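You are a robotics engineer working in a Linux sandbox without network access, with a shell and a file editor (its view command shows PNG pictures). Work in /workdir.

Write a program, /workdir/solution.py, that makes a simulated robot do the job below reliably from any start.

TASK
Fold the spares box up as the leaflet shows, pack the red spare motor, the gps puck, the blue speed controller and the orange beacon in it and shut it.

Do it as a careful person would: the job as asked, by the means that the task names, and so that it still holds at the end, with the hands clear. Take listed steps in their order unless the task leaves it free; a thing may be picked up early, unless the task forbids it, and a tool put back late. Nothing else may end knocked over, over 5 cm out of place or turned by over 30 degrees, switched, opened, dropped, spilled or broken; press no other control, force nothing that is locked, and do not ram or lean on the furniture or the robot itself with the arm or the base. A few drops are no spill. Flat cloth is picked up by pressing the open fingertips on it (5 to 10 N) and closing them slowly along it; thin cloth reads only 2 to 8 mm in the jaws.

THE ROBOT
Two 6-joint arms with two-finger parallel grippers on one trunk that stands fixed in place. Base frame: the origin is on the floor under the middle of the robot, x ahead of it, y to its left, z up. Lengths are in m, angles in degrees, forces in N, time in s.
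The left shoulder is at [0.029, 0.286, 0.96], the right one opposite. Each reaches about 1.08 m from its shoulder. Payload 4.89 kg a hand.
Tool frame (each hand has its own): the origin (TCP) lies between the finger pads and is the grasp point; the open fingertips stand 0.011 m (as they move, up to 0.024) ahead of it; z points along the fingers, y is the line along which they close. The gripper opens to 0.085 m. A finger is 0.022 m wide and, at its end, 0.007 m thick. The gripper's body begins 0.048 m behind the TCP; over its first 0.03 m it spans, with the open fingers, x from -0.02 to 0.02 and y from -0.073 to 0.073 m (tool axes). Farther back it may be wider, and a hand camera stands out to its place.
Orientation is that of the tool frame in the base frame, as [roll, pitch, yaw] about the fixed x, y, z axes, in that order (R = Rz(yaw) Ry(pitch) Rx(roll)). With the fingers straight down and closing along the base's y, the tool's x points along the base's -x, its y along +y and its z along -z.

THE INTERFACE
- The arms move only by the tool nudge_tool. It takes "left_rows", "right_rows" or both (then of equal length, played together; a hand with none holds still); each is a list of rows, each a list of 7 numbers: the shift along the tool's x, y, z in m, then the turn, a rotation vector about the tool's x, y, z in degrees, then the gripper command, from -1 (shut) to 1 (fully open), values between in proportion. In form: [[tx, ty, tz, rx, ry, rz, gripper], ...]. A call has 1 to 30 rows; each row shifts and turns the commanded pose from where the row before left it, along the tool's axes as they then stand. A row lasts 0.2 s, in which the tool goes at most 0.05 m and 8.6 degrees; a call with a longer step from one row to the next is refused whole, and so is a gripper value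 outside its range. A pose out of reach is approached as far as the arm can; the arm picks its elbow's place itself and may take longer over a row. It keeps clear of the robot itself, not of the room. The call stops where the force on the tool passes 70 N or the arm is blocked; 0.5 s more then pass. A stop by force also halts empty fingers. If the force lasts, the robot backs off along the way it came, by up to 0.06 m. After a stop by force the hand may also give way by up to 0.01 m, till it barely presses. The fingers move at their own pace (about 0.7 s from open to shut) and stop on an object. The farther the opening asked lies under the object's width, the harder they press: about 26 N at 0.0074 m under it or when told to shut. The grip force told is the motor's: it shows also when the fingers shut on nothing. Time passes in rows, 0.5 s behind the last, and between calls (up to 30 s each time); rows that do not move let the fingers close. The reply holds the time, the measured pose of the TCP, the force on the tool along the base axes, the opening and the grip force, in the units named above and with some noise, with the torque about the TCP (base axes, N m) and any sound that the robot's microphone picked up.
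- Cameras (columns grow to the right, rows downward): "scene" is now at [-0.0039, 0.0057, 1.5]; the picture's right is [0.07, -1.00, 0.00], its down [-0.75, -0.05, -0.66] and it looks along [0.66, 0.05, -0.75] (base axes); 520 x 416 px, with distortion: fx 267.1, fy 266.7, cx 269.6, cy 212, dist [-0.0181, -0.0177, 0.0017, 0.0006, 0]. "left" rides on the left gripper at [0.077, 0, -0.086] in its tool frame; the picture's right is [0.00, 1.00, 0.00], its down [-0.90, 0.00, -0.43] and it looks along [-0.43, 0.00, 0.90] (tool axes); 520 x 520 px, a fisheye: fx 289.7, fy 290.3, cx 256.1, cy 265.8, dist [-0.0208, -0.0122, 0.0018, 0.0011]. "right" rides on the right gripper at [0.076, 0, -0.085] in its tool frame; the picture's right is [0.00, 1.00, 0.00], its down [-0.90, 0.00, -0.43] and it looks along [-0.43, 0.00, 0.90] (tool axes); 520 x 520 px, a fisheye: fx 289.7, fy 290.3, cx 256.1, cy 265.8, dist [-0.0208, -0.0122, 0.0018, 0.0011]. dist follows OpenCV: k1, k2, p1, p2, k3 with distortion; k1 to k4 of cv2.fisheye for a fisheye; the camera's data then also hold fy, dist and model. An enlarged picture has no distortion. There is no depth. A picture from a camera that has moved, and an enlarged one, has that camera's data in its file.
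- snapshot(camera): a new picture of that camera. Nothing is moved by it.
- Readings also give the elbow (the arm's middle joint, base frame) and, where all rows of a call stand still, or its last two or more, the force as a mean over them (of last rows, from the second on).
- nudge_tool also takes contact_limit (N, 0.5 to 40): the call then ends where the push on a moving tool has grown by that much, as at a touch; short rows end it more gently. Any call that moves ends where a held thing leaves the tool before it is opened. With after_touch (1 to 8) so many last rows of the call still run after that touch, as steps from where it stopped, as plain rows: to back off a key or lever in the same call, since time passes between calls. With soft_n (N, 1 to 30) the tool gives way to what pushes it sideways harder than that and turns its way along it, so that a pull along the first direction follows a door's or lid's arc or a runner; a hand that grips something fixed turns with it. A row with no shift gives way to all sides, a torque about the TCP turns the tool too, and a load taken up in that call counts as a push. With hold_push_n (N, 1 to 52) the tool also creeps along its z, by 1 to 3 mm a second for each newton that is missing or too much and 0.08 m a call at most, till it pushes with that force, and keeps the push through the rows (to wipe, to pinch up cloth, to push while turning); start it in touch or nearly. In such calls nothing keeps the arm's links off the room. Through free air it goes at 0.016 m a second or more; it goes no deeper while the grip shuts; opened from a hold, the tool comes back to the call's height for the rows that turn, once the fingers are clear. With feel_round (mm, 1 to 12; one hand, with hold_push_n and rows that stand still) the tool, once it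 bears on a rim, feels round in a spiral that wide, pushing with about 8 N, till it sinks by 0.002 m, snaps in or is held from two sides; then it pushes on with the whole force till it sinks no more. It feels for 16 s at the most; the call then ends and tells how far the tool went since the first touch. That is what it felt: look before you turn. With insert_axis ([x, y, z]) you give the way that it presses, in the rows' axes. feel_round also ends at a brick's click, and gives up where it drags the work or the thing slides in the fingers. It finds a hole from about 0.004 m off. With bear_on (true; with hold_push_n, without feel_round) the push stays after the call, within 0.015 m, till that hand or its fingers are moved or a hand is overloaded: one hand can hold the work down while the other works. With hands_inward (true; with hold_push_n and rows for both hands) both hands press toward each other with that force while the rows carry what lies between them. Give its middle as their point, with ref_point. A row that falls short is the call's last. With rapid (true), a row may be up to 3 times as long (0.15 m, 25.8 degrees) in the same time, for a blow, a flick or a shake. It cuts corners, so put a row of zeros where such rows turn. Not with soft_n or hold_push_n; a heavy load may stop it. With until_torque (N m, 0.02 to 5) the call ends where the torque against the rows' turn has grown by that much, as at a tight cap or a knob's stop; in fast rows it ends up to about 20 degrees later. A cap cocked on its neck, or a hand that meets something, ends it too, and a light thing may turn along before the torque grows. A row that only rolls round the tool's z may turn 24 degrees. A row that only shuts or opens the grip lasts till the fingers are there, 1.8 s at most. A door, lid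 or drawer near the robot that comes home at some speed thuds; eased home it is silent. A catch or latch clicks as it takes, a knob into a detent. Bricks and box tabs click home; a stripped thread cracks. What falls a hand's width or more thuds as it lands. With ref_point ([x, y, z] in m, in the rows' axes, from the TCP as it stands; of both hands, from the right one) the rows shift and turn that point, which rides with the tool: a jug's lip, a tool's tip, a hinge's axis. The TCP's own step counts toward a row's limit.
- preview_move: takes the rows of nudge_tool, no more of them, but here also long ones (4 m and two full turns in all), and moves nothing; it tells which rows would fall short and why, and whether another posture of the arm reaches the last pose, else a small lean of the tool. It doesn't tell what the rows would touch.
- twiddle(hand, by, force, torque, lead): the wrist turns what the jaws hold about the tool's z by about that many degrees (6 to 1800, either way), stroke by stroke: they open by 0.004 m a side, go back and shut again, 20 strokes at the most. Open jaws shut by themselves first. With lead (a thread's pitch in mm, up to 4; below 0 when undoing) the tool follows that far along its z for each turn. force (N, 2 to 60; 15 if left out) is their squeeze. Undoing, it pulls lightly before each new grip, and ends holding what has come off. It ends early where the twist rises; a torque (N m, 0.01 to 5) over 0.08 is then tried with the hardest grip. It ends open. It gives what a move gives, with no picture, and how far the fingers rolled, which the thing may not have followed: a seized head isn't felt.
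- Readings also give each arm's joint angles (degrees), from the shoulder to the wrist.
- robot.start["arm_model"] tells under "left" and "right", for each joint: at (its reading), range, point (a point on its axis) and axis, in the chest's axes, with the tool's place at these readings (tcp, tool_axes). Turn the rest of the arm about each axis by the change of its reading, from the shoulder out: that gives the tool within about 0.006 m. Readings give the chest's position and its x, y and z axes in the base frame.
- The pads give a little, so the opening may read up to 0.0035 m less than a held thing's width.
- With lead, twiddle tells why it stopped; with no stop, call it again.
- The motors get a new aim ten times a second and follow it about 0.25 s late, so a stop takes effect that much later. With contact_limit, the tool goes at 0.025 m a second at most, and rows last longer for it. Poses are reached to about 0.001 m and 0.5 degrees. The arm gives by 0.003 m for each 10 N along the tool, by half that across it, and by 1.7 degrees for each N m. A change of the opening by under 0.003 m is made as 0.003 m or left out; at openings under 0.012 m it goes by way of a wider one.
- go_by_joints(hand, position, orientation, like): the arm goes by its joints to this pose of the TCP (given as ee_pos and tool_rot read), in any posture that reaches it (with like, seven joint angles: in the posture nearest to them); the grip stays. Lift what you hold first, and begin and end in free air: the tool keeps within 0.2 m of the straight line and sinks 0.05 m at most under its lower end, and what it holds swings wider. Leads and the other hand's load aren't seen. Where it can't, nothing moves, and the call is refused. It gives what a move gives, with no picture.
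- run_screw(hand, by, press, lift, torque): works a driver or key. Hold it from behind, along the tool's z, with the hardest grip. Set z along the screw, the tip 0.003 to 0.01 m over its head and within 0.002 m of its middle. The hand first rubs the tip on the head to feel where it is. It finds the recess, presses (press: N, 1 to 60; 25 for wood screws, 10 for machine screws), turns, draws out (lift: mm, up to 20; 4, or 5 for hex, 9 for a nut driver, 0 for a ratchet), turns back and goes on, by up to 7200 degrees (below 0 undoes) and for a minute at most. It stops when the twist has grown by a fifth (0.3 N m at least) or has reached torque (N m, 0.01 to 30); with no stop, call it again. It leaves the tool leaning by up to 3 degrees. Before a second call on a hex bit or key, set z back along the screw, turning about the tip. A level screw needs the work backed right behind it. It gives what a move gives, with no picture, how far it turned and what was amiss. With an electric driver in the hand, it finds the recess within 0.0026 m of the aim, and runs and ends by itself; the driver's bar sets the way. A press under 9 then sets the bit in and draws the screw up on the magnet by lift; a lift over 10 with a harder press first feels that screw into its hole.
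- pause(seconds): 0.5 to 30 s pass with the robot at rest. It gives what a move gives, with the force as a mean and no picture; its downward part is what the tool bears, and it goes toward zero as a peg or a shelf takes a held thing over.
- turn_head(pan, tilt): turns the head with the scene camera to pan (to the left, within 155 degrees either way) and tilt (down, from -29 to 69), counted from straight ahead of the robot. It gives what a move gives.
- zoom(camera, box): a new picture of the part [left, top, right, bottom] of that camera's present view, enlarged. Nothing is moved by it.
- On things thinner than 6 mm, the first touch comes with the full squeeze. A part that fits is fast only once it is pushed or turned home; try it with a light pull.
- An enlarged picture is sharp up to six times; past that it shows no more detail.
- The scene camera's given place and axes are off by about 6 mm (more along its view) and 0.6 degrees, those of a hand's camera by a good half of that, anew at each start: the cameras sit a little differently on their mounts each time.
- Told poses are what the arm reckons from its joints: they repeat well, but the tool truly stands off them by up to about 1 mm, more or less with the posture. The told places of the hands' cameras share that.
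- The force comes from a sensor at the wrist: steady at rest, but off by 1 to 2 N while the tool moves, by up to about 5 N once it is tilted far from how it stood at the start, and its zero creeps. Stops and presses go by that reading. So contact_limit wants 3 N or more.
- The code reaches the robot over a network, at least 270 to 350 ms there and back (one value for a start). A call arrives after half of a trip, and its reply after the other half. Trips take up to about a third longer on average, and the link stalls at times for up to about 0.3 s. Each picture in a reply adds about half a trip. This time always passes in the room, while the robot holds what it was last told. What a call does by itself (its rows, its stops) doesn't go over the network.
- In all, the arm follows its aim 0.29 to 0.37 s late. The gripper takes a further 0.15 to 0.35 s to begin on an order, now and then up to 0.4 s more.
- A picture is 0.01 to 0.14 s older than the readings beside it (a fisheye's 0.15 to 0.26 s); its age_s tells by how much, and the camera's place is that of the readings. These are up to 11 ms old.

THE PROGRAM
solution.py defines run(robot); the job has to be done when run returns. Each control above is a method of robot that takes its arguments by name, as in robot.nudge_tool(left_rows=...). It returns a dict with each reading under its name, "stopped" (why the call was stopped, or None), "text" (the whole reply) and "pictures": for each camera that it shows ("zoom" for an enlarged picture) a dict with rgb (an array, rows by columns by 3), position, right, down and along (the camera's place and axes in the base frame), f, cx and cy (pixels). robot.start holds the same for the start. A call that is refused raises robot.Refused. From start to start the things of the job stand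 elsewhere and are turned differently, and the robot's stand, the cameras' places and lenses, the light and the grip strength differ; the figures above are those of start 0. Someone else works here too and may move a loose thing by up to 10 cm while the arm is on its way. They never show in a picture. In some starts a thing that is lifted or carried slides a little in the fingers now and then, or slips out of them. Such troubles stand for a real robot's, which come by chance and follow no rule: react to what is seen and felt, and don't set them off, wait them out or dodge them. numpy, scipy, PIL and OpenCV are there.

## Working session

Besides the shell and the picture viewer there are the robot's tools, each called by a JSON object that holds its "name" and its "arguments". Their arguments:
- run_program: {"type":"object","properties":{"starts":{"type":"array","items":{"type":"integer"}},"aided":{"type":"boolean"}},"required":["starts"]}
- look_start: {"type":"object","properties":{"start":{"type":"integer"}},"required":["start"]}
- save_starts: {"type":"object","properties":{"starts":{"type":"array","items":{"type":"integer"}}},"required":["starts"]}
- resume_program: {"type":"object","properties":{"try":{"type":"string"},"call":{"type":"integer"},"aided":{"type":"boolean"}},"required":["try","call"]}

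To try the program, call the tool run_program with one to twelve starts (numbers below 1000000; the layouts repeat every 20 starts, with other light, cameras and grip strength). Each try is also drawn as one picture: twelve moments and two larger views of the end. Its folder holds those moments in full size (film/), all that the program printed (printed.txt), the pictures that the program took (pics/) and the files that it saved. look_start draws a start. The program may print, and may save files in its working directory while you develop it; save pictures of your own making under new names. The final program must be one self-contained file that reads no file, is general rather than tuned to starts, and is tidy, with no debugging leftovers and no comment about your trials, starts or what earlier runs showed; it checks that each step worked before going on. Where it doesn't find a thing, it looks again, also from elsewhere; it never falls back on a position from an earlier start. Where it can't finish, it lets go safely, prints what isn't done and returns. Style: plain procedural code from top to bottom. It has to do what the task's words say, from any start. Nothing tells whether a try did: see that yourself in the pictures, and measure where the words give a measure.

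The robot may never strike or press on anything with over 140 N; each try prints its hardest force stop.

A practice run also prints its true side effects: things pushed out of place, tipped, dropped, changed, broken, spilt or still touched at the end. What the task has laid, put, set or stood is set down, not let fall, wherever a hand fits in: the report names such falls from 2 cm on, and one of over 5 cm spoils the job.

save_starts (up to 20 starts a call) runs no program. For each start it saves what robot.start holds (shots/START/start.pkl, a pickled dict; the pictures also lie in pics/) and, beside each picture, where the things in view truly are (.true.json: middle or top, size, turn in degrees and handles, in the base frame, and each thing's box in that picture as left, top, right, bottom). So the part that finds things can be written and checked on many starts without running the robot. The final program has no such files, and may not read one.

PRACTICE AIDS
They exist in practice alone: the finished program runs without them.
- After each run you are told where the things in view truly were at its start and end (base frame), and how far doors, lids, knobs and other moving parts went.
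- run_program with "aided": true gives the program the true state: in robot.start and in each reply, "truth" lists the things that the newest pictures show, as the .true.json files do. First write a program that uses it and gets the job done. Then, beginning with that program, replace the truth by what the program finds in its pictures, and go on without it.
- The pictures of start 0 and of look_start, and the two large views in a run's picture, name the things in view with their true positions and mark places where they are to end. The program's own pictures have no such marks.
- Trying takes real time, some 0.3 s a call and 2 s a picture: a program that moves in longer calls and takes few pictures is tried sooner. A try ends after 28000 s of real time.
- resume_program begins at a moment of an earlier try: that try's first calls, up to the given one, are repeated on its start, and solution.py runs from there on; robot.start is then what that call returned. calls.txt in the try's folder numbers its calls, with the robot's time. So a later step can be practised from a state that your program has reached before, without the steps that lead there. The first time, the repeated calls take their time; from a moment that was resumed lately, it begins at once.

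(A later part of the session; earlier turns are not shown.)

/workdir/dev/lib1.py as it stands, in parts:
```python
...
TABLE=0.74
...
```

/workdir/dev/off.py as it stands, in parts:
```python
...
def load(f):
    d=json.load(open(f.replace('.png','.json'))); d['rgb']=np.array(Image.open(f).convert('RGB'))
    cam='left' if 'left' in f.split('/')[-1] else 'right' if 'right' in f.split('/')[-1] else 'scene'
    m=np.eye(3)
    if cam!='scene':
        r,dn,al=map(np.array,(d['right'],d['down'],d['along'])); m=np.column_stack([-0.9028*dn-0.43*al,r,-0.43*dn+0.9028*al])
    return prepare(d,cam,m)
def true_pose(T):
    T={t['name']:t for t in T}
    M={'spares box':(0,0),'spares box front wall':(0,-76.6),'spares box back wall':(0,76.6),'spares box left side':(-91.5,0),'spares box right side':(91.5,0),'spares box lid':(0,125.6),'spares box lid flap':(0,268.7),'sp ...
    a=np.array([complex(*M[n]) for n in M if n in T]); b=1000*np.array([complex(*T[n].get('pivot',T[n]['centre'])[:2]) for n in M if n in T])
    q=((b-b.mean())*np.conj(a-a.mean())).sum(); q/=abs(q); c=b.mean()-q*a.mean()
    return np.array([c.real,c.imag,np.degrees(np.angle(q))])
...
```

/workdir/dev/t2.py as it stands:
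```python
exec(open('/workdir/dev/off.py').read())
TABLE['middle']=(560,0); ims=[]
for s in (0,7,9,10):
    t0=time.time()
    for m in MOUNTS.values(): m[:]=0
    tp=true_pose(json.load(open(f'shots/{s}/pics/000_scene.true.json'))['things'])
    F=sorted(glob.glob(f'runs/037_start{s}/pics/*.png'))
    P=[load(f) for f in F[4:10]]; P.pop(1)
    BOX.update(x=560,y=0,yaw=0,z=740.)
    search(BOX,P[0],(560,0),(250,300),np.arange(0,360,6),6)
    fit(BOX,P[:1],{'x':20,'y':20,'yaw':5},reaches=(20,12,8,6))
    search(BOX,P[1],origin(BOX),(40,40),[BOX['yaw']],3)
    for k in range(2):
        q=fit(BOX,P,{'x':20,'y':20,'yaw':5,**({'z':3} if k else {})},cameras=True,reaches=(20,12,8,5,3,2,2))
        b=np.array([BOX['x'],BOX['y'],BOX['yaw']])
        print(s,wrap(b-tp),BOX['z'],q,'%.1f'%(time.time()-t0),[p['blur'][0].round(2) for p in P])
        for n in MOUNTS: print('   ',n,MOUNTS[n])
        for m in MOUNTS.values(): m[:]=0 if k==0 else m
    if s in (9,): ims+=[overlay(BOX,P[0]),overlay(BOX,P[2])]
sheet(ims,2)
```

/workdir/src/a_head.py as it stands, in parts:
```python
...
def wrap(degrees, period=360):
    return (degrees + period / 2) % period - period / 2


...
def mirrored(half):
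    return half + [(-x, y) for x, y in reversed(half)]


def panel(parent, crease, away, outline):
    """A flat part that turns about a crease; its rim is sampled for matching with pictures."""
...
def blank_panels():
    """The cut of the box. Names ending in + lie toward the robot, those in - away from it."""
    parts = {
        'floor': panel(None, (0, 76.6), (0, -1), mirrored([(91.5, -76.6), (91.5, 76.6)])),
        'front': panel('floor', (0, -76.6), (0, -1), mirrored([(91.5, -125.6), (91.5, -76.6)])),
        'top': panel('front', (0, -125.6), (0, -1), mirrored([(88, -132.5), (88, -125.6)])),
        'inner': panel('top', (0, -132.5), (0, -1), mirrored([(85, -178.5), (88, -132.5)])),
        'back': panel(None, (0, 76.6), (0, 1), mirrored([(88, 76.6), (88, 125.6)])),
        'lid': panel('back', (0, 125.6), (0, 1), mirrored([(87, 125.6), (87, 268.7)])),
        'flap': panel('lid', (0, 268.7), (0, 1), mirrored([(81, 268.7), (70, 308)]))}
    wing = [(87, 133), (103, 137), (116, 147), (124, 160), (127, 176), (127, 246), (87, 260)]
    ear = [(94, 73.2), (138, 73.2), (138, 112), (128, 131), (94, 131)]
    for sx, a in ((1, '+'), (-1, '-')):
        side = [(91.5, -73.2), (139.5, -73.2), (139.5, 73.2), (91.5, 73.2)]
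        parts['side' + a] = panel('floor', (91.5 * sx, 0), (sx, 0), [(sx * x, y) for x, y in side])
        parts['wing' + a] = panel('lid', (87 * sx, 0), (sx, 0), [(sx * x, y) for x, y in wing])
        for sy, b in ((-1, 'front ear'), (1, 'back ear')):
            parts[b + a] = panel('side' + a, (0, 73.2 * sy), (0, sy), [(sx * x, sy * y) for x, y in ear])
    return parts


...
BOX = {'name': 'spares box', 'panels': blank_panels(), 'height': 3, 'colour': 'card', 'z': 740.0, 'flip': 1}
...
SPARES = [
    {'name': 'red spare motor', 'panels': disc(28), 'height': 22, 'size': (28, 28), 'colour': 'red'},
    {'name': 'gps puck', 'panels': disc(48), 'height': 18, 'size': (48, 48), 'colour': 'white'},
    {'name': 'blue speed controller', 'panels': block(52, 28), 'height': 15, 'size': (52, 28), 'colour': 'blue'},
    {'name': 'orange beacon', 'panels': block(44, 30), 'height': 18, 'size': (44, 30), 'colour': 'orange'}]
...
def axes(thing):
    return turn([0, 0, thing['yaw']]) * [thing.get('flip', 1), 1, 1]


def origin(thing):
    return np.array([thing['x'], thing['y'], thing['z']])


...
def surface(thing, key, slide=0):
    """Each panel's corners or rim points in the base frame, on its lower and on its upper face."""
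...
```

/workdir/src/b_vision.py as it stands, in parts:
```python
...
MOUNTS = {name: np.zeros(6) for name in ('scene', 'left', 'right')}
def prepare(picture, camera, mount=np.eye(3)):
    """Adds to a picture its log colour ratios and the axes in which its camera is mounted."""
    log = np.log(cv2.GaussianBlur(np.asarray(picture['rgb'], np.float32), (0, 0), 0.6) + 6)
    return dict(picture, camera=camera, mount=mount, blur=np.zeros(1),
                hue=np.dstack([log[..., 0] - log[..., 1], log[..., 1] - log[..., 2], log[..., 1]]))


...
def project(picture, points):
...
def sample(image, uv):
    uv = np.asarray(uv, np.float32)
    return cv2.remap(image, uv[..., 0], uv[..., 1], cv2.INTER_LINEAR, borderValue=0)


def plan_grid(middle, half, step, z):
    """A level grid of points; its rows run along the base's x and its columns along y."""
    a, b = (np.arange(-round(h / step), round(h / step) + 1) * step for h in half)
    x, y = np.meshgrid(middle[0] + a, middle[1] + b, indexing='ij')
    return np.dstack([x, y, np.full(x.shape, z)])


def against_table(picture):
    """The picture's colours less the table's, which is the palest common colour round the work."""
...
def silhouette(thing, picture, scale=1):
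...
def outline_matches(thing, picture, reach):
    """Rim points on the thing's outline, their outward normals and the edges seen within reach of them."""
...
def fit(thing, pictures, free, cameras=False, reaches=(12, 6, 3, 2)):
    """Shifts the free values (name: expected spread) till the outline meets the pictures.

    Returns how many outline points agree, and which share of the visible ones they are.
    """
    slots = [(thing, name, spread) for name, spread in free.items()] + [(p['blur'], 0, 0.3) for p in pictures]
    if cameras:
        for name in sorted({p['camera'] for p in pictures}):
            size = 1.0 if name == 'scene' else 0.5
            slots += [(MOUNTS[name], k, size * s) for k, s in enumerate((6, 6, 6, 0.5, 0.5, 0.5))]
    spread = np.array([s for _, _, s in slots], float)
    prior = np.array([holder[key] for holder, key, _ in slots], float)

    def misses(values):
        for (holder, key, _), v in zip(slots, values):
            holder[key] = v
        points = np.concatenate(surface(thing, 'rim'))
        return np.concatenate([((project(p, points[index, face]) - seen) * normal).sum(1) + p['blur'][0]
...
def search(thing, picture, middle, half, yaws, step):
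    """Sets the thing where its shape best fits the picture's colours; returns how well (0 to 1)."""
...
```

View /workdir/pics/m.png

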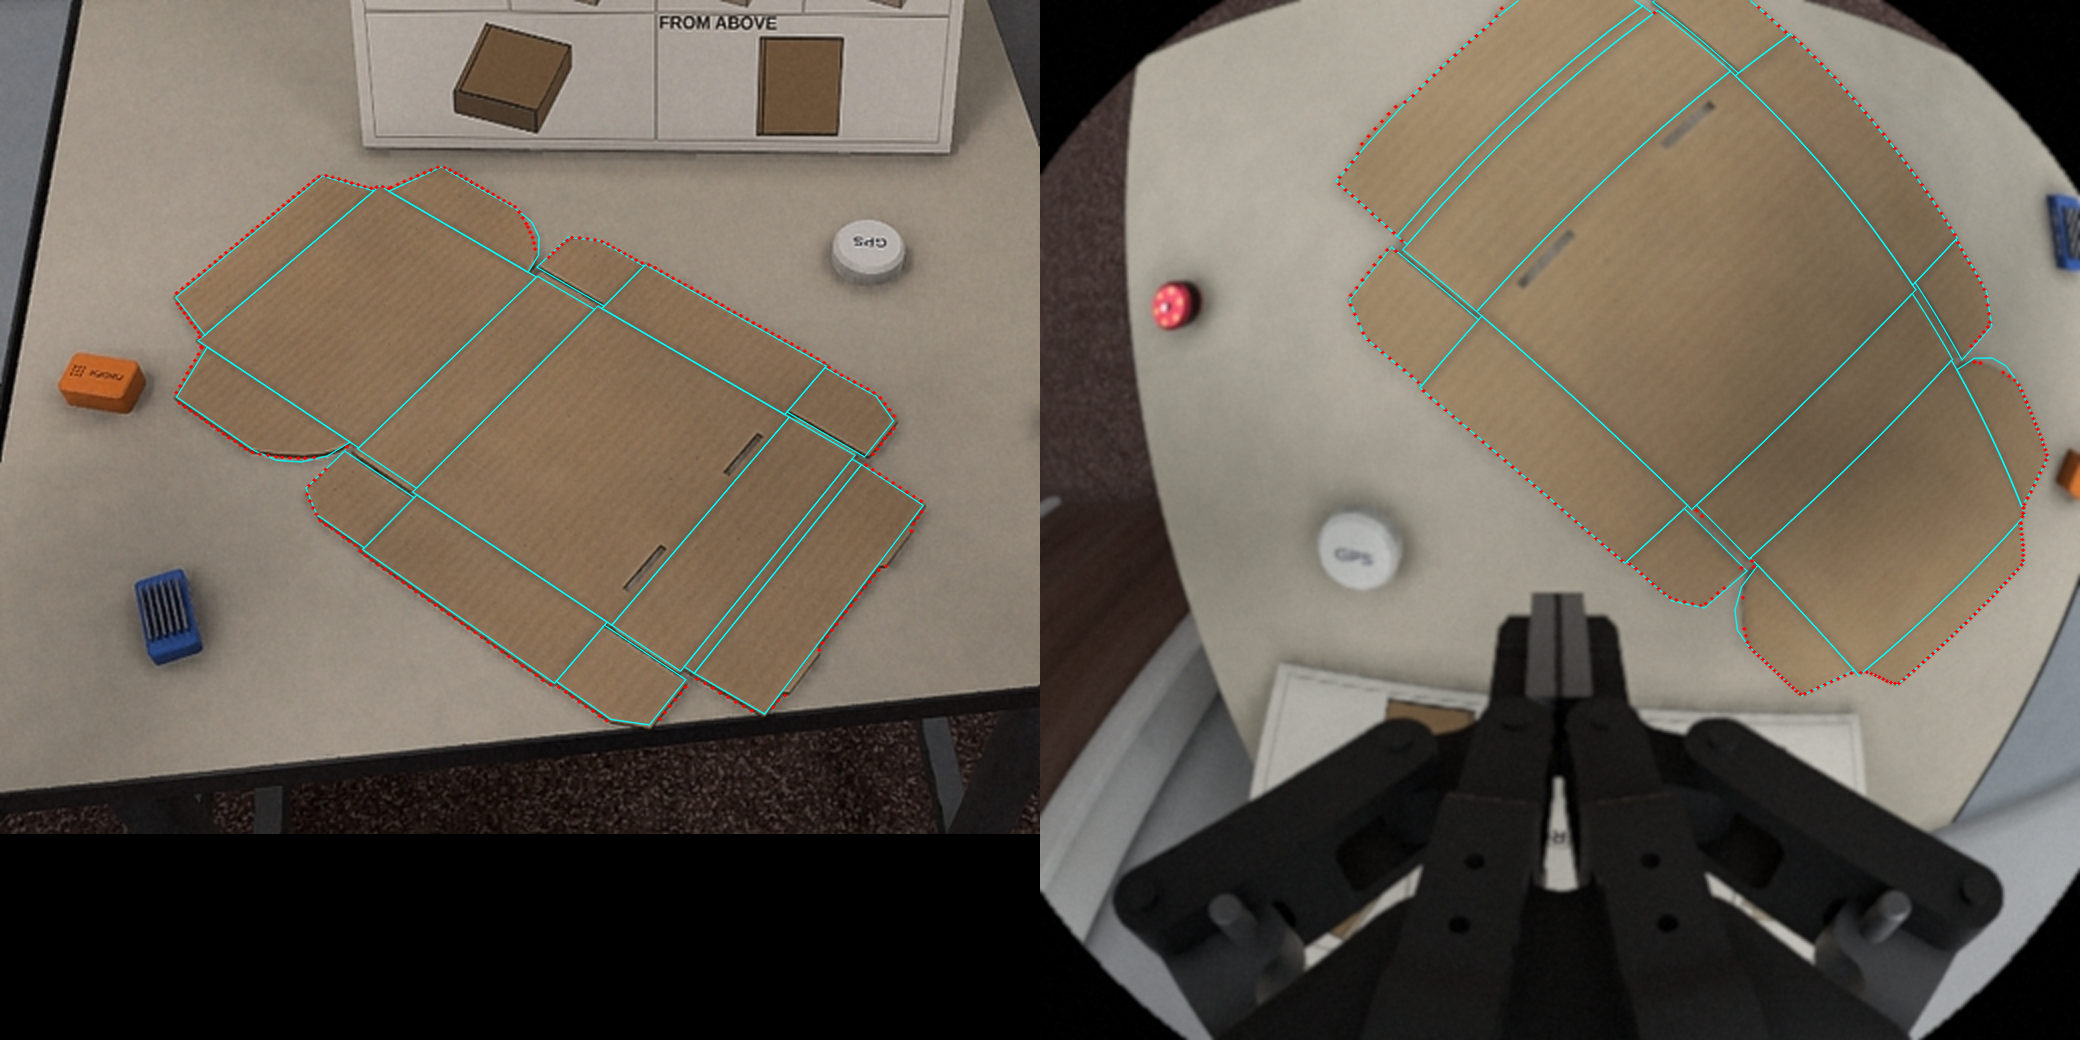

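```bash
cd /workdir; cat > dev/t3.py <<'EOF'
exec(open('/workdir/dev/off.py').read())
TABLE['middle']=(560,0); ims=[]
names=np.concatenate([[n]*len(p['rim']) for n,p in BOX['panels'].items()]); rim=np.concatenate([p['rim'] for p in BOX['panels'].values()])
acc={}
for s in (0,7,9,10):
    for m in MOUNTS.values(): m[:]=0
    F=sorted(glob.glob(f'runs/037_start{s}/pics/*.png'))
    P=[load(f) for f in F[4:10]]; P.pop(1)
    BOX.update(x=560,y=0,yaw=0,z=740.)
    search(BOX,P[0],(560,0),(250,300),np.arange(0,360,6),6)
    fit(BOX,P[:1],{'x':20,'y':20,'yaw':5},reaches=(20,12,8,6))
    search(BOX,P[1],origin(BOX),(40,40),[BOX['yaw']],3)
    q=fit(BOX,P,{'x':20,'y':20,'yaw':5},cameras=True,reaches=(20,12,8,5,3,2,2))
    print(s,q,[float(p['blur'][0].round(2)) for p in P])
    pts=np.concatenate(surface(BOX,'rim')); al=np.concatenate([p['along'] for p in BOX['panels'].values()])
    for p in P:
        i,f,n,seen,v=outline_matches(BOX,p,6)
        nn=np.c_[al[i,1],-al[i,0],0*i]@axes(BOX).T
        a=project(p,pts[i,f]); b=project(p,pts[i,f]+nn); k=((b-a)*n).sum(1)
        d=((seen-a)*n).sum(1)/abs(k)
        for j,x in zip(i,d): acc.setdefault((names[j].rstrip('+-'),round(abs(rim[j,0])),round(rim[j,1])),[[],[]])[p['camera']=='scene'].append(x)
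last=None
for k in sorted(acc,key=lambda k:(k[0],k[2],k[1])):
    if k[0]!=last: print('\n',k[0],end=': '); last=k[0]
    h,sc=acc[k]; print('(%d,%d) %.1f/%.1f'%(k[1],k[2],np.median(h) if h else 99,np.median(sc) if sc else 99),end='; ')
# sharp ortho average
EOF
python3 dev/t3.py
```

```text
0 (1002, np.float64(0.8213114754098361)) [-1.17, -0.09, -0.08, 0.0, -0.04]
7 (1103, np.float64(0.8887993553585818)) [-0.09, -0.02, -0.02, 0.05, -0.17]
9 (1002, np.float64(0.8087167070217918)) [1.22, -0.09, 0.0, -0.06, 0.04]
10 (1084, np.float64(0.8548895899053628)) [0.7, -0.15, -0.09, -0.06, -0.11]

 back: (88,99) 1.9/99.0; 
 back ear: (138,76) 0.1/0.5; (94,80) -1.0/99.0; (138,80) -0.5/-0.0; (138,85) -0.5/0.0; (138,90) -0.5/-0.5; (138,95) -0.5/-0.7; (138,100) -0.5/-0.5; (138,105) -0.5/-0.6; (138,110) -0.9/-0.5; (94,114) -1.2/99.0; (137,114) -1.4/-1.0; (94,119) -0.9/99.0; (134,119) -1.3/-0.9; (94,124) -1.1/99.0; (132,124) -1.2/-0.8; (94,129) -0.5/99.0; (129,129) -1.4/-1.2; (101,131) -0.5/99.0; (106,131) -1.6/-1.4; (111,131) -1.8/-1.5; (116,131) -1.9/-1.4; (121,131) -1.8/-1.4; (126,131) -2.0/-1.7; 
 flap: (80,271) 0.2/0.8; (79,276) 0.1/0.7; (78,281) 0.1/0.6; (76,286) 0.0/0.7; (75,291) -0.0/0.4; (73,296) 0.1/0.4; (72,301) -0.2/0.4; (71,306) -0.3/0.2; (2,308) 0.0/0.6; (8,308) 0.1/0.6; (12,308) 0.1/0.7; (18,308) 0.1/0.6; (22,308) -0.0/0.7; (28,308) 0.1/0.8; (32,308) 0.0/0.7; (38,308) 0.1/0.6; (42,308) 0.0/0.7; (48,308) 0.0/0.6; (52,308) 0.0/0.7; (58,308) -0.1/0.8; (62,308) -0.0/0.6; (68,308) -0.2/0.3; 
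 front: (89,-126) 0.2/99.0; 
 front ear: (96,-131) 0.9/1.3; (101,-131) 1.1/1.7; (106,-131) 1.0/1.6; (111,-131) 0.9/1.5; (116,-131) 0.9/1.6; (121,-131) 1.0/1.6; (126,-131) 0.8/0.9; (94,-129) -0.6/99.0; (129,-129) 0.2/0.1; (132,-124) 0.0/0.1; (134,-119) 0.0/-0.2; (137,-114) -0.2/-0.3; (138,-110) -0.4/-0.1; (138,-105) -0.3/-0.0; (138,-100) -0.3/0.1; (138,-95) -0.3/-0.1; (138,-90) -0.3/0.0; (138,-85) -0.4/-0.1; (138,-80) -0.4/-0.0; (138,-76) -0.2/0.3; 
 inner: (2,-178) -0.3/0.3; (8,-178) -0.4/0.3; (12,-178) -0.3/0.2; (18,-178) -0.2/0.4; (22,-178) -0.2/0.3; (28,-178) -0.3/0.4; (32,-178) 0.4/1.6; (38,-178) 2.5/3.1; (42,-178) 2.8/3.2; (48,-178) 2.7/3.2; (52,-178) 2.5/3.2; (58,-178) 2.8/3.2; (62,-178) 2.6/3.1; (68,-178) 0.6/1.6; (72,-178) -0.3/0.3; (78,-178) -0.4/0.2; (82,-178) -0.4/-0.5; (85,-176) -0.0/0.5; (86,-171) 0.1/0.5; (86,-166) 0.1/0.3; (86,-161) 0.1/0.3; (86,-156) 0.1/0.4; (87,-150) 0.1/0.3; (87,-145) 0.0/0.3; (88,-140) -0.0/0.2; (88,-135) -0.1/-0.1; 
 lid: (87,128) 0.8/99.0; (87,261) 0.7/0.6; (87,266) -0.2/0.1; (85,269) -0.4/0.1; 
 side: (140,-71) -0.5/0.2; (140,-66) -0.0/0.4; (140,-61) -0.0/0.4; (140,-56) 0.0/0.4; (140,-50) 0.1/0.3; (140,-45) 0.1/0.5; (140,-40) 0.1/0.4; (140,-35) -0.0/0.3; (140,-30) -0.0/0.4; (140,-25) 0.0/0.4; (140,-20) -0.0/0.5; (140,-15) -0.0/0.6; (140,-10) -0.0/0.5; (140,-5) 0.0/0.5; (140,0) -0.0/0.5; (140,5) -0.0/0.6; (140,10) 0.0/0.5; (140,15) -0.0/0.4; (140,20) -0.0/0.5; (140,25) -0.0/0.4; (140,30) -0.0/0.4; (140,35) -0.1/0.3; (140,40) -0.1/0.4; (140,45) -0.1/0.3; (140,50) -0.1/0.4; (140,56) -0.1/0.3; (140,61) -0.2/0.4; (140,66) -0.2/0.3; (140,71) -0.4/0.2; (94,73) 0.8/99.0; 
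 top: (88,-129) 0.1/99.0; 
 wing: (90,134) 0.4/0.4; (100,136) -1.9/99.0; (105,139) -2.5/-2.2; (110,142) -3.5/-3.1; (114,145) -4.6/-4.1; (117,149) -5.2/-4.6; (120,154) -5.0/-4.6; (123,158) -5.0/-4.5; (124,163) -4.4/-4.0; (126,168) -2.9/-2.3; (126,173) -1.1/-0.9; (127,178) -0.3/0.3; (127,184) -0.0/0.4; (127,188) -0.1/0.5; (127,194) -0.1/0.4; (127,198) -0.1/0.4; (127,204) -0.1/0.4; (127,208) -0.1/0.6; (127,214) -0.1/0.5; (127,218) -0.0/0.6; (127,224) -0.1/0.4; (127,228) -0.1/0.5; (127,234) -0.2/0.5; (127,238) -0.1/0.3; (127,244) -0.4/0.2; (124,247) -0.8/-0.4; (120,249) -0.5/0.1; (114,250) -0.2/0.4; (110,252) -0.0/0.5; (104,254) 0.2/0.8; (100,256) 0.4/0.9; (94,257) 0.5/1.1; (90,259) 0.7/1.4; 
```

```bash
cd /workdir; python3 - <<'EOF'
import re
s=open('src/a_head.py').read()
s=s.replace("mirrored([(85, -178.5), (88, -132.5)])","mirrored([(34, -181.2), (66, -181.2), (85, -178.2), (88, -132.5)])")
s=s.replace("[(87, 133), (103, 137), (116, 147), (124, 160), (127, 176), (127, 246), (87, 260)]","[(87, 132.7), (101, 139), (113, 151.5), (122, 166), (127, 178), (127, 245), (87, 261)]")
s=s.replace("    ear = [(94, 73.2), (138, 73.2), (138, 112), (128, 131), (94, 131)]\n","")
s=s.replace("""        for sy, b in ((-1, 'front ear'), (1, 'back ear')):
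""","""        for sy, b, end in ((-1, 'front ear', 132), (1, 'back ear', 129.2)):
            ear = [(94.7, 73.2), (137.6, 73.2), (137.6, end - 19.3), (127.6, end), (94.7, end)]
""")
s=s.replace("mirrored([(88, 76.6), (88, 125.6)])","mirrored([(89, 76.6), (89, 125.6)])")
open('src/a_head.py','w').write(s)
s=open('src/b_vision.py').read()
s=s.replace("""    slots = [(thing, name, spread) for name, spread in free.items()] + [(p['blur'], 0, 0.3) for p in pictures]
""","""    slots = [(thing, name, spread) for name, spread in free.items()]
    for p in pictures:
        p['blur'] = 0.0
        slots.append((p, 'blur', 0.3))
""").replace("p['blur'][0]","p['blur']").replace(" blur=np.zeros(1),","")
open('src/b_vision.py','w').write(s)
EOF
sed -i "s/p\['blur'\]\[0\].round(2)/round(float(p['blur']),2)/; s/float(round(float(p\['blur'\]),2))/round(float(p['blur']),2)/" dev/t2.py dev/t3.py; python3 dev/t2.py | grep -v '^   '; python3 dev/t3.py | tr ';' '\n' | awk '{n=split($NF,a,"/"); if ((a[1]>0.6||a[1]<-0.6)&&a[1]<90) printf "%s;",$0}'
```

```text
0 [ 0.13  1.15 -0.09] 740.0 (1120, np.float64(0.8995983935742972)) 0.5 [0.04, -0.05, 0.01, 0.09, -0.01]
0 [ 0.1   1.14 -0.1 ] 736.2755098168592 (1121, np.float64(0.9004016064257028)) 0.8 [0.04, -0.02, 0.06, 0.12, 0.04]
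7 [-0.43 -0.38 -0.12] 740.0 (1186, np.float64(0.9382911392405063)) 0.5 [-0.12, 0.08, 0.08, 0.16, -0.06]
7 [-0.43 -0.38 -0.12] 739.6625835991488 (1185, np.float64(0.9375)) 0.8 [-0.12, 0.08, 0.08, 0.16, -0.06]
9 [ 0.86  0.27 -0.14] 740.0 (1096, np.float64(0.8760991207034372)) 0.5 [0.16, 0.03, 0.07, -0.04, 0.17]
9 [ 0.86  0.25 -0.14] 738.6114438459346 (1106, np.float64(0.88268156424581)) 0.8 [0.17, 0.04, 0.08, -0.02, 0.18]
10 [-0.41  0.1  -0.06] 740.0 (1178, np.float64(0.9210320562939797)) 0.5 [0.18, -0.17, -0.08, -0.07, -0.16]
10 [-0.42  0.09 -0.06] 737.2317103320739 (1178, np.float64(0.9217527386541471)) 0.8 [0.18, -0.15, -0.06, -0.05, -0.15]
0 (1120, np.float64(0.8995983935742972)) [0.04, -0.05, 0.01, 0.09, -0.01];7 (1186, np.float64(0.9382911392405063)) [-0.12, 0.08, 0.08, 0.16, -0.06];10 (1178, np.float64(0.9210320562939797)) [0.18, -0.17, -0.08, -0.07, -0.16]; ; ; front: (89,-126) 0.7/0.4; ; ; inner: (2,-181) -2.7/-2.8; (7,-181) -2.6/-2.8; (12,-181) -2.6/-2.8; (17,-181) -2.5/-2.8; (22,-181) -2.5/-2.8; (27,-181) -2.6/-2.7; (32,-181) -2.3/-2.0; (68,-181) -1.7/-1.5; (73,-180) -1.7/-1.6; (78,-179) -1.0/-0.9; ; (87,261) 0.7/0.8; (80,269) 2.1/99.0; ; ; ; wing: (89,134) 0.9/0.9; (94,136) 1.4/1.8; (99,138) 1.1/1.5; (103,141) 0.8/1.2; (107,145) 0.7/1.0; ;
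```

```bash
cd /workdir; python3 - <<'EOF'
s=open('src/a_head.py').read()
s=s.replace("""        'inner': panel('top', (0, -132.5), (0, -1), mirrored([(34, -181.2), (66, -181.2), (85, -178.2), (88, -132.5)])),""","""        'inner': panel('top', (0, -132.5), (0, -1), mirrored(tab + [(85, -178.2), (88, -132.5)])),""")
s=s.replace("""    parts = {
        'floor'""","""    tab = [(32, -178.2), (35, -181.2), (65, -181.2), (68, -178.2)]
    parts = {
        'floor'""")
s=s.replace("(87, 132.7), (101, 139), (113, 151.5)","(87, 132), (101, 137.8), (113, 151)")
open('src/a_head.py','w').write(s)
EOF
cat >> src/b_vision.py <<'EOF'
def find_table(picture):
    """The near edge and the two side edges of the table that the box lies on."""
    grid = plan_grid(TABLE['middle'], (400, 560), 4, BOX['z'])
    red, yellow, light = np.moveaxis(sample(against_table(picture) + 9, project(picture, grid)) - 9, -1, 0)
    bare = np.uint8((np.abs(red + yellow) < 0.11) & (light > -0.6))
    card = sample(silhouette(BOX, picture), project(picture, grid))
    _, labels = cv2.connectedComponents(cv2.morphologyEx(bare, cv2.MORPH_OPEN, np.ones((3, 3))) | cv2.dilate(card, np.ones((5, 5))))
    top = (labels == np.bincount(labels[card > 0]).argmax()) & (bare > 0)
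    columns = np.flatnonzero(top.sum(0) > 10)
    first = np.percentile(top[:, columns].argmax(0), 25).astype(int)
    band = top[first + 5:first + 75]
    TABLE['near'] = grid[first, 0, 0]
    TABLE['right'] = grid[0, np.percentile(band.argmax(1), 40).astype(int), 1]
    TABLE['left'] = grid[0, -1 - np.percentile(band[:, ::-1].argmax(1), 40).astype(int), 1]


def find_spare(spare, picture, middle, half):
    """Finds a spare in that region of the picture; True if it is there."""
    guess = dict(spare, x=middle[0], y=middle[1], yaw=0.0)
    yaws = [0] if spare['size'][0] == spare['size'][1] else range(0, 180, 10)
    score = search(guess, picture, middle, half, yaws, 2)
    if score < 0.45:
        return False
    fit(guess, [picture], {'x': 5, 'y': 5, 'yaw': 5 if len(yaws) > 1 else 0.01}, reaches=(6, 4, 3))
    spare.update(guess, score=score)
    return True


EOF
cat > dev/t4.py <<'EOF'
exec(open('/workdir/dev/off.py').read())
TABLE['middle']=(560,0)
for s in range(20):
    t0=time.time(); MOUNTS['scene'][:]=0
    T=json.load(open(f'shots/{s}/pics/000_scene.true.json'))['things']
    p=load(f'shots/{s}/pics/000_scene.png'); tp=true_pose(T); T={t['name']:t for t in T}
    BOX.update(x=tp[0],y=tp[1],yaw=tp[2])
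    fit(BOX,[p],{},cameras=True,reaches=(25,20,12,8,6))
    find_table(p); out='%d near %.0f y %.0f %.0f '%(s,TABLE['near'],TABLE['right'],TABLE['left'])
    for sp in SPARES:
        sp['z']=740.
        ok=find_spare(sp,p,(TABLE['near']+250,(TABLE['left']+TABLE['right'])/2),(250,(TABLE['left']-TABLE['right'])/2+10))
        t=T.get(sp['name'])
        out+=' | %s %d %.2f %s'%(sp['colour'][0],ok,sp.get('score',0),np.array([sp['x']-1000*t['centre'][0],sp['y']-1000*t['centre'][1],wrap(sp['yaw']-t['yaw'],180)*(sp['size'][0]!=sp['size'][1])]).round(0) if t and ok else '')
    print(out,'%.1f'%(time.time()-t0))
EOF
python3 dev/t4.py
```

```text
0 near 412 y -352 352  | r 1 0.48 [-3.  3. -0.] | w 1 0.69 [0. 3. 0.] | b 1 0.58 [-1. -3. -1.] | o 1 0.50 [ 1. -6. 34.] 0.1
1 near 412 y -356 352  | r 1 0.46 [6. 4. 0.] | w 1 0.65 [-1.  2.  0.] | b 1 0.56 [-2.  1. -2.] | o 1 0.64 [-8. -4. 12.] 0.1
2 near 360 y -316 400  | r 1 0.54 [-8.  3. -0.] | w 1 0.72 [-2.  0. -0.] | b 1 0.71 [-4. -0.  3.] | o 1 0.71 [-1. -2.  3.] 0.1
3 near 408 y -352 352  | r 1 0.53 [-2.  4.  0.] | w 1 0.68 [1. 2. 0.] | b 1 0.69 [-1. -2. -3.] | o 1 0.70 [ 1. -3.  2.] 0.1
4 near 360 y -400 300  | r 1 0.47 [-5.  8. -0.] | w 1 0.67 [1. 1. 0.] | b 1 0.59 [-3. -0. -2.] | o 1 0.62 [ 3. -0.  1.] 0.1
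5 near 312 y -352 352  | r 1 0.58 [2. 4. 0.] | w 1 0.72 [-1.  1.  0.] | b 1 0.63 [-1. -1. -2.] | o 1 0.73 [-1. -1. -6.] 0.1
6 near 312 y -448 248  | r 1 0.52 [-4.  4.  0.] | w 1 0.73 [-2.  2. -0.] | b 1 0.69 [-3. -1. -6.] | o 1 0.62 [ -4.  -3. -18.] 0.1
7 near 312 y -352 352  | r 0 0.52  | w 1 0.68 [-1.  3.  0.] | b 1 0.63 [-1. -5. -7.] | o 1 0.58 [ -0.  -3. -36.] 0.1
8 near 360 y -304 424  | r 0 0.52  | w 1 0.68 [ 3.  1. -0.] | b 1 0.49 [ 0.  3. -6.] | o 1 0.57 [ 5.  3. 11.] 0.1
9 near 312 y -352 352  | r 1 0.50 [-1.  3.  0.] | w 1 0.66 [ 1.  1. -0.] | b 1 0.70 [-0. -1. -5.] | o 1 0.66 [ -1.  -2. -14.] 0.1
10 near 408 y -352 352  | r 1 0.50 [ 5. -0. -0.] | w 1 0.70 [0. 1. 0.] | b 1 0.57 [ 0.  1. -1.] | o 1 0.70 [ 0. -3. -1.] 0.1
11 near 360 y -316 400  | r 1 0.49 [-4.  5. -0.] | w 1 0.65 [-0.  1.  0.] | b 1 0.59 [ -3.   1. -14.] | o 1 0.63 [  2.  -3. -13.] 0.1
12 near 360 y -352 352  | r 1 0.55 [-4.  2.  0.] | w 1 0.67 [-4.  1.  0.] | b 1 0.57 [-0. -1.  5.] | o 1 0.65 [-4. -3. -3.] 0.1
13 near 308 y -452 252  | r 1 0.49 [-1.  2.  0.] | w 1 0.69 [1. 1. 0.] | b 1 0.58 [ 2. -0. -1.] | o 1 0.62 [ 0. -5. -2.] 0.1
14 near 308 y -304 404  | r 1 0.53 [-1.  1. -0.] | w 1 0.72 [1. 1. 0.] | b 1 0.64 [-1. -2. -3.] | o 1 0.69 [ -0.  -1. -17.] 0.1
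15 near 308 y -452 252  | r 1 0.55 [-3.  2. -0.] | w 1 0.74 [1. 1. 0.] | b 1 0.58 [ 0.  1. -4.] | o 1 0.62 [ -4.  -0. -17.] 0.1
16 near 312 y -452 252  | r 1 0.50 [-4.  3.  0.] | w 1 0.64 [-0.  2. -0.] | b 1 0.53 [-1. -3.  1.] | o 1 0.61 [ 0. -0. -9.] 0.1
17 near 360 y -312 400  | r 1 0.55 [-6.  6. -0.] | w 1 0.67 [4. 2. 0.] | b 1 0.51 [-2. -1. 11.] | o 1 0.61 [ 1. -1. -7.] 0.1
18 near 312 y -452 252  | r 1 0.51 [ 5. -1.  0.] | w 1 0.68 [ 0.  1. -0.] | b 1 0.56 [-1. -2. -6.] | o 1 0.58 [  2.  -1. -13.] 0.1
19 near 408 y -356 352  | r 1 0.46 [-7.  5. -0.] | w 1 0.66 [ 3. -1.  0.] | b 1 0.53 [ 0. -0.  5.] | o 1 0.58 [  1.  -2. -10.] 0.1
```

```bash
cd /workdir; cut -c1-250 runs/036_start2/printed.txt | head -24; echo; cut -c1-200 runs/028_start2/printed.txt | head -40; echo; cut -c1-200 runs/029_start2/printed.txt | head -24; ls runs/029_start2; python3 - <<'EOF'
import pickle
s=pickle.load(open('shots/2/start.pkl','rb'))
print(s.keys())
for j in s['arm_model']['left']['joints'] if 'joints' in s['arm_model']['left'] else s['arm_model']['left']: print(j)
EOF
```

```text
[2] L lowered: fe ?/90 be 89/? front 89/88/91 back 41/0/56 wings 102/100 box 536,77,741 y-176 t0
box 0.5363 0.0773 -176.63 3
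[3] go |l 0.5,-80.1,62.0 e 0.4,1.1,1.4 F 0.7,0.5,1.5 w0 |r 0.3,290.4,69.6 e 0.5,0.4,-0.4 F 0.1,-1.4,0.4 w0
[4] touch |l 0.2,-80.1,50.4 e 0.1,1.1,0.0 F 0.3,0.6,1.9 w0 STOP touch
[5] press |l 0.4,-79.1,50.2 e 0.4,1.0,4.6 F 3.5,-1.9,13.9 w0
[6] up |r -0.4,126.5,141.9 e 0.0,0.0,0.0 F 0.0,-0.9,0.3 w0 STOP stopped in row 15 (left hand): the force on the tool passed its limit at 70 N (the readings are from after the stop); the commanded pose is now the me
[7] L l40: sides 89/89 fe ?/90 front 89/88/91 back ?/-1/56 wings 102/100 box 538,80,743 y-176 t1
[8] lean |l -1.1,-79.7,56.1 e -1.0,0.6,6.8 F 0.8,-1.2,7.5 w0
[9] l67 |r 0.2,12.7,84.1 e 0.2,0.7,1.1 F 0.5,-1.0,2.9 w0
[10] L l67: fe ?/90 be ?/90 front 90/88/91 back 90/62/56 wings 101/100 box 538,86,741 y-177 t0
[11] clear |l -0.2,-139.7,133.3 e -0.1,0.7,4.0 F 0.7,0.6,1.3 w0
[12] L free: sides 89/89 be 90/90 front ?/88/? back 90/62/56 wings 101/100 box 537,86,741 y-177 t0
[13] turn |l -0.2,-46.4,149.4 e -0.1,-0.1,5.5 F 0.7,0.4,0.5 w46
[14] take |l -0.1,-52.8,102.2 e -0.0,0.6,5.3 F 0.2,-0.2,1.8 w46
[15] L take: be 90/90 front 89/88/91 back 90/64/56 wings 101/100 box 537,85,741 y-177 t0
[16] stop |r 0.5,89.8,37.5 e 0.5,0.1,-0.6 F -0.2,-0.1,-0.2 w0
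[17] L stop: be 90/90 front 89/88/91 back 90/64/56 wings 101/100 box 537,85,741 y-177 t0
[18] bend |l -0.4,-44.8,96.8 e -0.3,0.0,6.2 F 0.5,-0.9,2.5 w46
[19] L 82: fe ?/90 be 90/90 front 89/88/91 back 90/68/71 wings ?/100 box 538,76,741 y-176 t0
[20] bend |l -0.5,-36.1,92.6 e -0.4,-0.1,5.7 F -0.1,-4.1,2.9 w47
[21] L bent: be 90/90 front 89/88/91 back 88/69/94 wings 101/100 box 538,76,741 y-177 t0
[22] in |l -0.0,-40.4,70.3 e 0.1,-0.5,5.4 F -0.0,-3.8,2.5 w47
[23] L in: fe ?/90 be 89/89 front 89/88/91 back 86/81/96 wings ?/100 box 538,77,741 y-176 t0
[24] down |l -0.6,-59.4,73.1 e -0.5,0.7,5.4 F 0.3,0.6,1.3 w46

[1] pull |l -0.5,-39.4,16.1 e -0.3,-0.8,2.5 F 0.4,-1.2,9.3 w0
[3] L y-50: sides 90/90 fe ?/90 be 90/90 front 88/96/55 box 532,72,741 y-176 t0
[4] pull |l 0.1,-43.1,12.5 e 0.2,-0.6,2.1 F -1.2,-1.3,8.2 w0
[5] L y-54: sides 90/90 be 90/90 front 89/97/61 box 532,72,741 y-176 t0
[6] pull |l -0.1,-45.3,12.2 e 0.0,3.3,2.8 F -2.3,14.5,5.6 w0
[7] L y-60: sides 90/90 be 90/90 front 89/96/63 box 532,73,741 y-176 t0
[8] pull |l 0.3,-48.0,12.0 e 0.4,6.5,2.6 F -1.1,23.6,6.9 w0
[9] L y-66: sides 90/90 fe ?/90 be 90/90 front 89/95/65 box 532,76,741 y-176 t0
[10] pull |l -0.0,-53.4,13.5 e 0.1,6.2,3.1 F -0.9,21.8,7.4 w0
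[11] L y-71: sides 90/90 fe ?/90 be 90/90 front 89/84/81 box 532,77,741 y-176 t0
[12] pull |l 0.1,-59.1,13.9 e 0.2,5.5,2.5 F -2.1,22.2,5.2 w0
[13] L y-76: sides 90/90 fe ?/90 be 90/90 front 89/72/100 box 532,78,741 y-176 t0
[14] pull |l 0.3,-64.5,13.3 e 0.4,5.1,1.9 F 0.2,20.2,4.7 w0
[15] L y-81: sides 90/90 fe ?/90 be 90/90 front 90/75/105 box 532,78,741 y-176 t0
[16] pull |l -0.1,-65.5,13.2 e 0.0,8.8,1.8 F 1.1,31.6,3.8 w0
[17] L y-86: sides 90/90 fe ?/90 be 90/90 front 90/77/103 box 532,79,741 y-176 t0
[18] off |l 0.1,-40.3,19.7 e 0.2,-1.4,-0.3 F 0.2,-3.1,0.3 w0
[19] L off: sides 89/89 fe ?/90 be 90/90 front 90/79/100 box 533,79,741 y-176 t0
[20] off |l -0.0,-139.1,119.7 e 0.1,0.0,-0.3 F -0.3,-0.1,0.3 w0
[21] L off: sides 89/89 fe ?/90 be 90/90 front 90/79/100 box 533,78,741 y-176 t0

[2] L a: sides 89/89 fe ?/90 be 90/90 front 90/79/100 box 533,78,741 y-176 t0
[3] over |l 0.1,-73.6,62.0 e 0.1,-0.7,-0.0 F -0.1,0.4,0.3 w0
[4] press |l 0.1,-73.4,52.9 e 0.1,-0.5,0.9 F 0.7,-0.5,1.6 w0 ## heard: click, click
[5] L z52: sides 89/89 fe ?/90 be 90/90 front 90/80/99 box 533,78,741 y-176 t0
[]
[6] press |l 0.0,-73.2,52.7 e -0.0,-0.3,3.7 F 3.5,-1.0,9.1 w0
[7] L z49: sides 89/89 fe ?/90 be 90/90 front 90/80/99 box 533,78,741 y-176 t0
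[]
[8] press |l -0.0,-72.5,52.0 e -0.1,0.4,6.0 F 5.1,-1.3,15.7 w0
[9] L z46: sides 89/89 fe ?/90 be 90/90 front 90/85/94 box 533,78,741 y-176 t0
[]
[10] press |l -0.1,-72.3,51.6 e -0.1,0.6,8.6 F 6.9,-0.3,23.6 w0
[11] L z43: sides 89/89 fe ?/90 be 90/90 front 90/88/91 box 533,78,741 y-176 t0
[]
[12] off |l -0.2,-73.9,79.7 e -0.2,-1.0,-0.3 F 0.4,-0.1,0.6 w0
[13] L off: sides 89/89 fe ?/90 be 90/90 front 89/88/91 box 533,78,741 y-176 t0
[16] park |l -0.6,-300.5,199.7 e -0.6,-0.6,-0.3 F -0.0,0.4,-0.2 w0 |r -0.3,329.9,200.3 e -0.3,-0.0,0.3 F 0.3,-0.1,-0.2 w0
[17] L pose: sides 89/? be 90/90 front 89/88/91 box 533,77,741 y-176 t0
box 0.5329 0.0769 -176.12 8
[18] L end: sides 89/? fe ?/90 be 90/90 front 89/88/91 box 533,77,741 y-176 t0
[19] v |l 0.2,-0.6,110.1 e 0.1,-0.6,0.1 F 0.0,-0.0,0.7 w0
[20] L v: sides 89/89 fe ?/90 be 90/90 front 89/88/91 box 533,77,741 y-176 t0
calls.txt
film
film.png
pics
printed.txt
solution.py
dict_keys(['stopped', 'text', 't', 'left_ee_pos', 'left_tool_rot', 'left_contact_force', 'left_torque', 'left_gripper_width', 'left_gripper_force', 'left_joint angles', 'left_elbow', 'right_ee_pos', 'right_tool_rot', 'right_contact_force', 'right_torque', 'right_gripper_width', 'right_gripper_force', 'right_joint angles', 'right_elbow', 'chest position', 'chest axes', 'head pan, tilt', 'pictures', 'arm_model'])
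at
range
point
axis
slides
tcp
tool_axes
```

```bash
cd /workdir; python3 - <<'EOF'
import pickle,numpy as np
s=pickle.load(open('shots/2/start.pkl','rb'))
print(s['arm_model']['left']['range'],s['arm_model']['left']['at']);print(s['arm_model']['right']['range'])
print(s['text'][:600])
EOF
for t in 025 026 027 028; do echo == $t; sed -n '/^def run/,$p' runs/${t}_start2/solution.py | cut -c1-260; done; cut -c1-170 runs/025_start2/printed.txt | head -40; cat runs/036_start2/calls.txt | sed -n '215,222p' | cut -c1-400
```

```text
[[-170.0, 170.0], [-95.0, 112.0], [0.0, 0.0], [2.0, 164.0], [-66.0, 273.0], [-170.0, 170.0], [-175.0, 175.0]] [-9.55, 19.39, 0.0, 85.28, 104.66, 89.97, -9.55]
[[-170.0, 170.0], [-95.0, 112.0], [0.0, 0.0], [2.0, 164.0], [-66.0, 273.0], [-170.0, 170.0], [-175.0, 175.0]]
t: 0.0
left_ee_pos: [0.6939, 0.3907, 1.0194]
left_tool_rot: [180.0, 0.0, -180.0]
left_contact_force: [0.0, 0.0, 0.0]
left_torque: [0.0, 0.0, 0.0]
left_gripper_width: 0.0853
left_gripper_force: 0.0
left_joint angles: [-9.5, 19.4, 0.0, 85.3, 104.7, 90.0, -9.5]
left_elbow: [0.1999, 0.437, 1.3608]
right_ee_pos: [0.6671, -0.2798, 0.9971]
right_tool_rot: [-180.0, 0.0, 180.0]
right_contact_force: [0.0, 0.0, 0.0]
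right_torque: [0.0, 0.0, 0.0]
right_gripper_width: 0.0853
right_gripper_force: 0.1
right_joint angles: [0.6, 18.7, 0.0, 89.6, 108.3, 90.0, 0.6]
right_elbow: [0.1959, -0.412, 1.3631]
chest pos
== 025
def run(robot):
    init(robot); setbox(0.5309,0.0706,-176.4)
    L=lambda s:look(s,size=0.15,at=(0,-80,30))
    front1('left','right'); L('f1')
    Rp=lean(0,0,-90); o=(-11,0,0)
    for y,zz in ((-40,73),(-31,60),(-27,50),(-25,40),(-24,30),(-26,22)):
        move('press',left=B([0,y,zz],Rp,o),step=0.006,still=2); L('z%d'%zz)
    move('hold',left=rel('left',[0,0,0]),still=25)
    move('back',left=[B([0,y,zz],Rp,o) for y,zz in ((-25,45),(-45,85),(-90,100),(-130,100))],step=0.02,still=2); L('rest')
== 026
def run(robot):
    init(robot); setbox(0.5315,0.0715,-176.4)
    L=lambda s:look(s,size=0.13,at=(0,-60,30))
    o=(11,0,0)
    for y,zz,l in ((-54,17,0),(-60,15,-5),(-64,14,-8),(-67,14,-8),(-69,14,-8),(-71,14,-8),(-73,14,-8)):
        move('pull',left=B([0,y,zz],lean(-90,l,-90),o),step=0.003,turn=3,still=3); L('y%d'%y)
    move('off',left=B([0,-50,20],lean(-90,0,-90),o),step=0.01,still=3); L('off')
    move('off',left=[B([0,-50,90],lean(-90,0,-90),o),B([0,-150,120],lean(-90,0,-90),o)],still=3); L('off')
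== 027
def run(robot):
    init(robot); setbox(0.5315,0.0715,-176.4)
    L=lambda s:look(s,size=0.13,at=(0,-60,30))
    o=(11,0,0)
    for y,zz,l in ((-55,19,-2),(-60,20,-3),(-64,22,-3),(-68,24,-3),(-71,25,-3),(-71,21,-3),(-71,17,-3)):
        move('pull',left=B([0,y,zz],lean(-90,l,-90),o),step=0.003,turn=3,still=3); L('y%d'%y)
    move('off',left=B([0,-50,20],lean(-90,0,-90),o),step=0.01,still=3); L('off')
    move('off',left=[B([0,-50,90],lean(-90,0,-90),o),B([0,-150,120],lean(-90,0,-90),o)],still=3); L('off')
== 028
def run(robot):
    init(robot); setbox(0.5315,0.0715,-176.4)
    L=lambda s:look(s,size=0.13,at=(0,-60,30))
    o=(11,0,0)
    for y,zz,l in ((-50,14,-2),(-54,11,-3),(-60,10,-3),(-66,10,-3),(-71,11,-3),(-76,12,-3),(-81,12,-3),(-86,12,-3)):
        move('pull',left=B([0,y,zz],lean(-90,l,-90),o),step=0.003,turn=3,still=3); L('y%d'%y)
    move('off',left=B([0,-50,20],lean(-90,0,-90),o),step=0.01,still=3); L('off')
    move('off',left=[B([0,-50,90],lean(-90,0,-90),o),B([0,-150,120],lean(-90,0,-90),o)],still=3); L('off')
[1] go |l 0.0,-197.9,8.3 e 0.1,0.1,0.3 F 0.3,0.5,0.8 w0 |r 1.4,19.5,15.8 e 1.4,1.5,-0.9 F 0.1,-0.4,0.0 w85
[4] bear |r -0.2,17.9,6.8 e -0.2,2.6,11.4 F 6.6,7.4,37.9 w86
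[6] table |l 0.2,-197.4,-0.0 e 0.3,0.7,0.0 F 0.7,-0.5,1.1 w0 STOP touch
[7] edge |l -0.0,-191.1,0.2 e 0.1,-2.9,0.2 F -0.7,-8.9,1.2 w0
[8] push_to |l 0.0,-191.1,0.2 e 0.1,-3.6,0.2 F -0.3,-12.9,1.5 w0
[9] lift |l 0.9,-62.6,81.7 e 1.1,0.4,0.4 F -1.3,-1.6,2.1 w0
[11] L f1: sides 76/76 fe 84/84 be 90/90 front 72/61/11 box 532,72,741 y-176 t0
[12] press |l 0.6,-50.7,74.0 e 0.7,0.5,1.0 F 0.1,-0.6,3.5 w0
[13] L z73: sides 77/78 fe 95/95 be 90/90 front 80/64/12 box 532,72,741 y-176 t0
[14] press |l 0.0,-41.0,62.2 e 0.2,1.0,2.2 F -0.3,0.2,4.8 w0
[15] L z60: sides 82/82 fe 107/107 be 90/90 front 87/70/13 box 532,72,741 y-176 t0
[16] press |l 0.0,-37.0,52.4 e 0.3,1.2,2.4 F -0.1,-0.0,5.9 w0
[17] L z50: sides 87/87 fe 110/110 be 90/90 front 90/79/12 box 532,72,741 y-176 t0
[18] press |l 0.2,-36.1,47.0 e 0.3,0.1,7.0 F 2.1,-3.2,17.5 w0
[19] L z40: sides 92/92 fe 109/109 be 90/90 front 91/87/12 box 532,72,741 y-176 t0
[20] press |l -0.1,-35.9,46.3 e 0.1,-0.5,16.3 F 7.1,-8.1,38.8 w0
[21] L z30: sides 92/92 fe 108/108 be 90/90 front 91/86/16 box 532,72,741 y-176 t0
[22] press |l 0.1,-35.9,23.2 e 0.1,1.1,1.2 F 5.6,-2.7,36.1 w0
[23] L z22: sides 89/89 fe 90/90 be 90/90 front 88/93/49 box 532,72,741 y-176 t0
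[24] hold |l 0.3,-36.2,22.6 e 0.4,0.8,0.6 F -1.9,1.1,2.5 w0
[25] back |l 0.6,-140.8,100.3 e 0.7,0.3,0.3 F -0.4,-0.6,-0.1 w0
[26] L rest: sides 81/81 fe 84/84 be 90/90 front 52/54/24 box 532,72,741 y-176 t0
215 469.4 s snapshot
216 469.9 s zoom
217 475.3 s nudge_tool
218 477.8 s nudge_tool
219 479.5 s nudge_tool
220 483.3 s nudge_tool
221 483.6 s zoom
222 485.7 s nudge_tool
```

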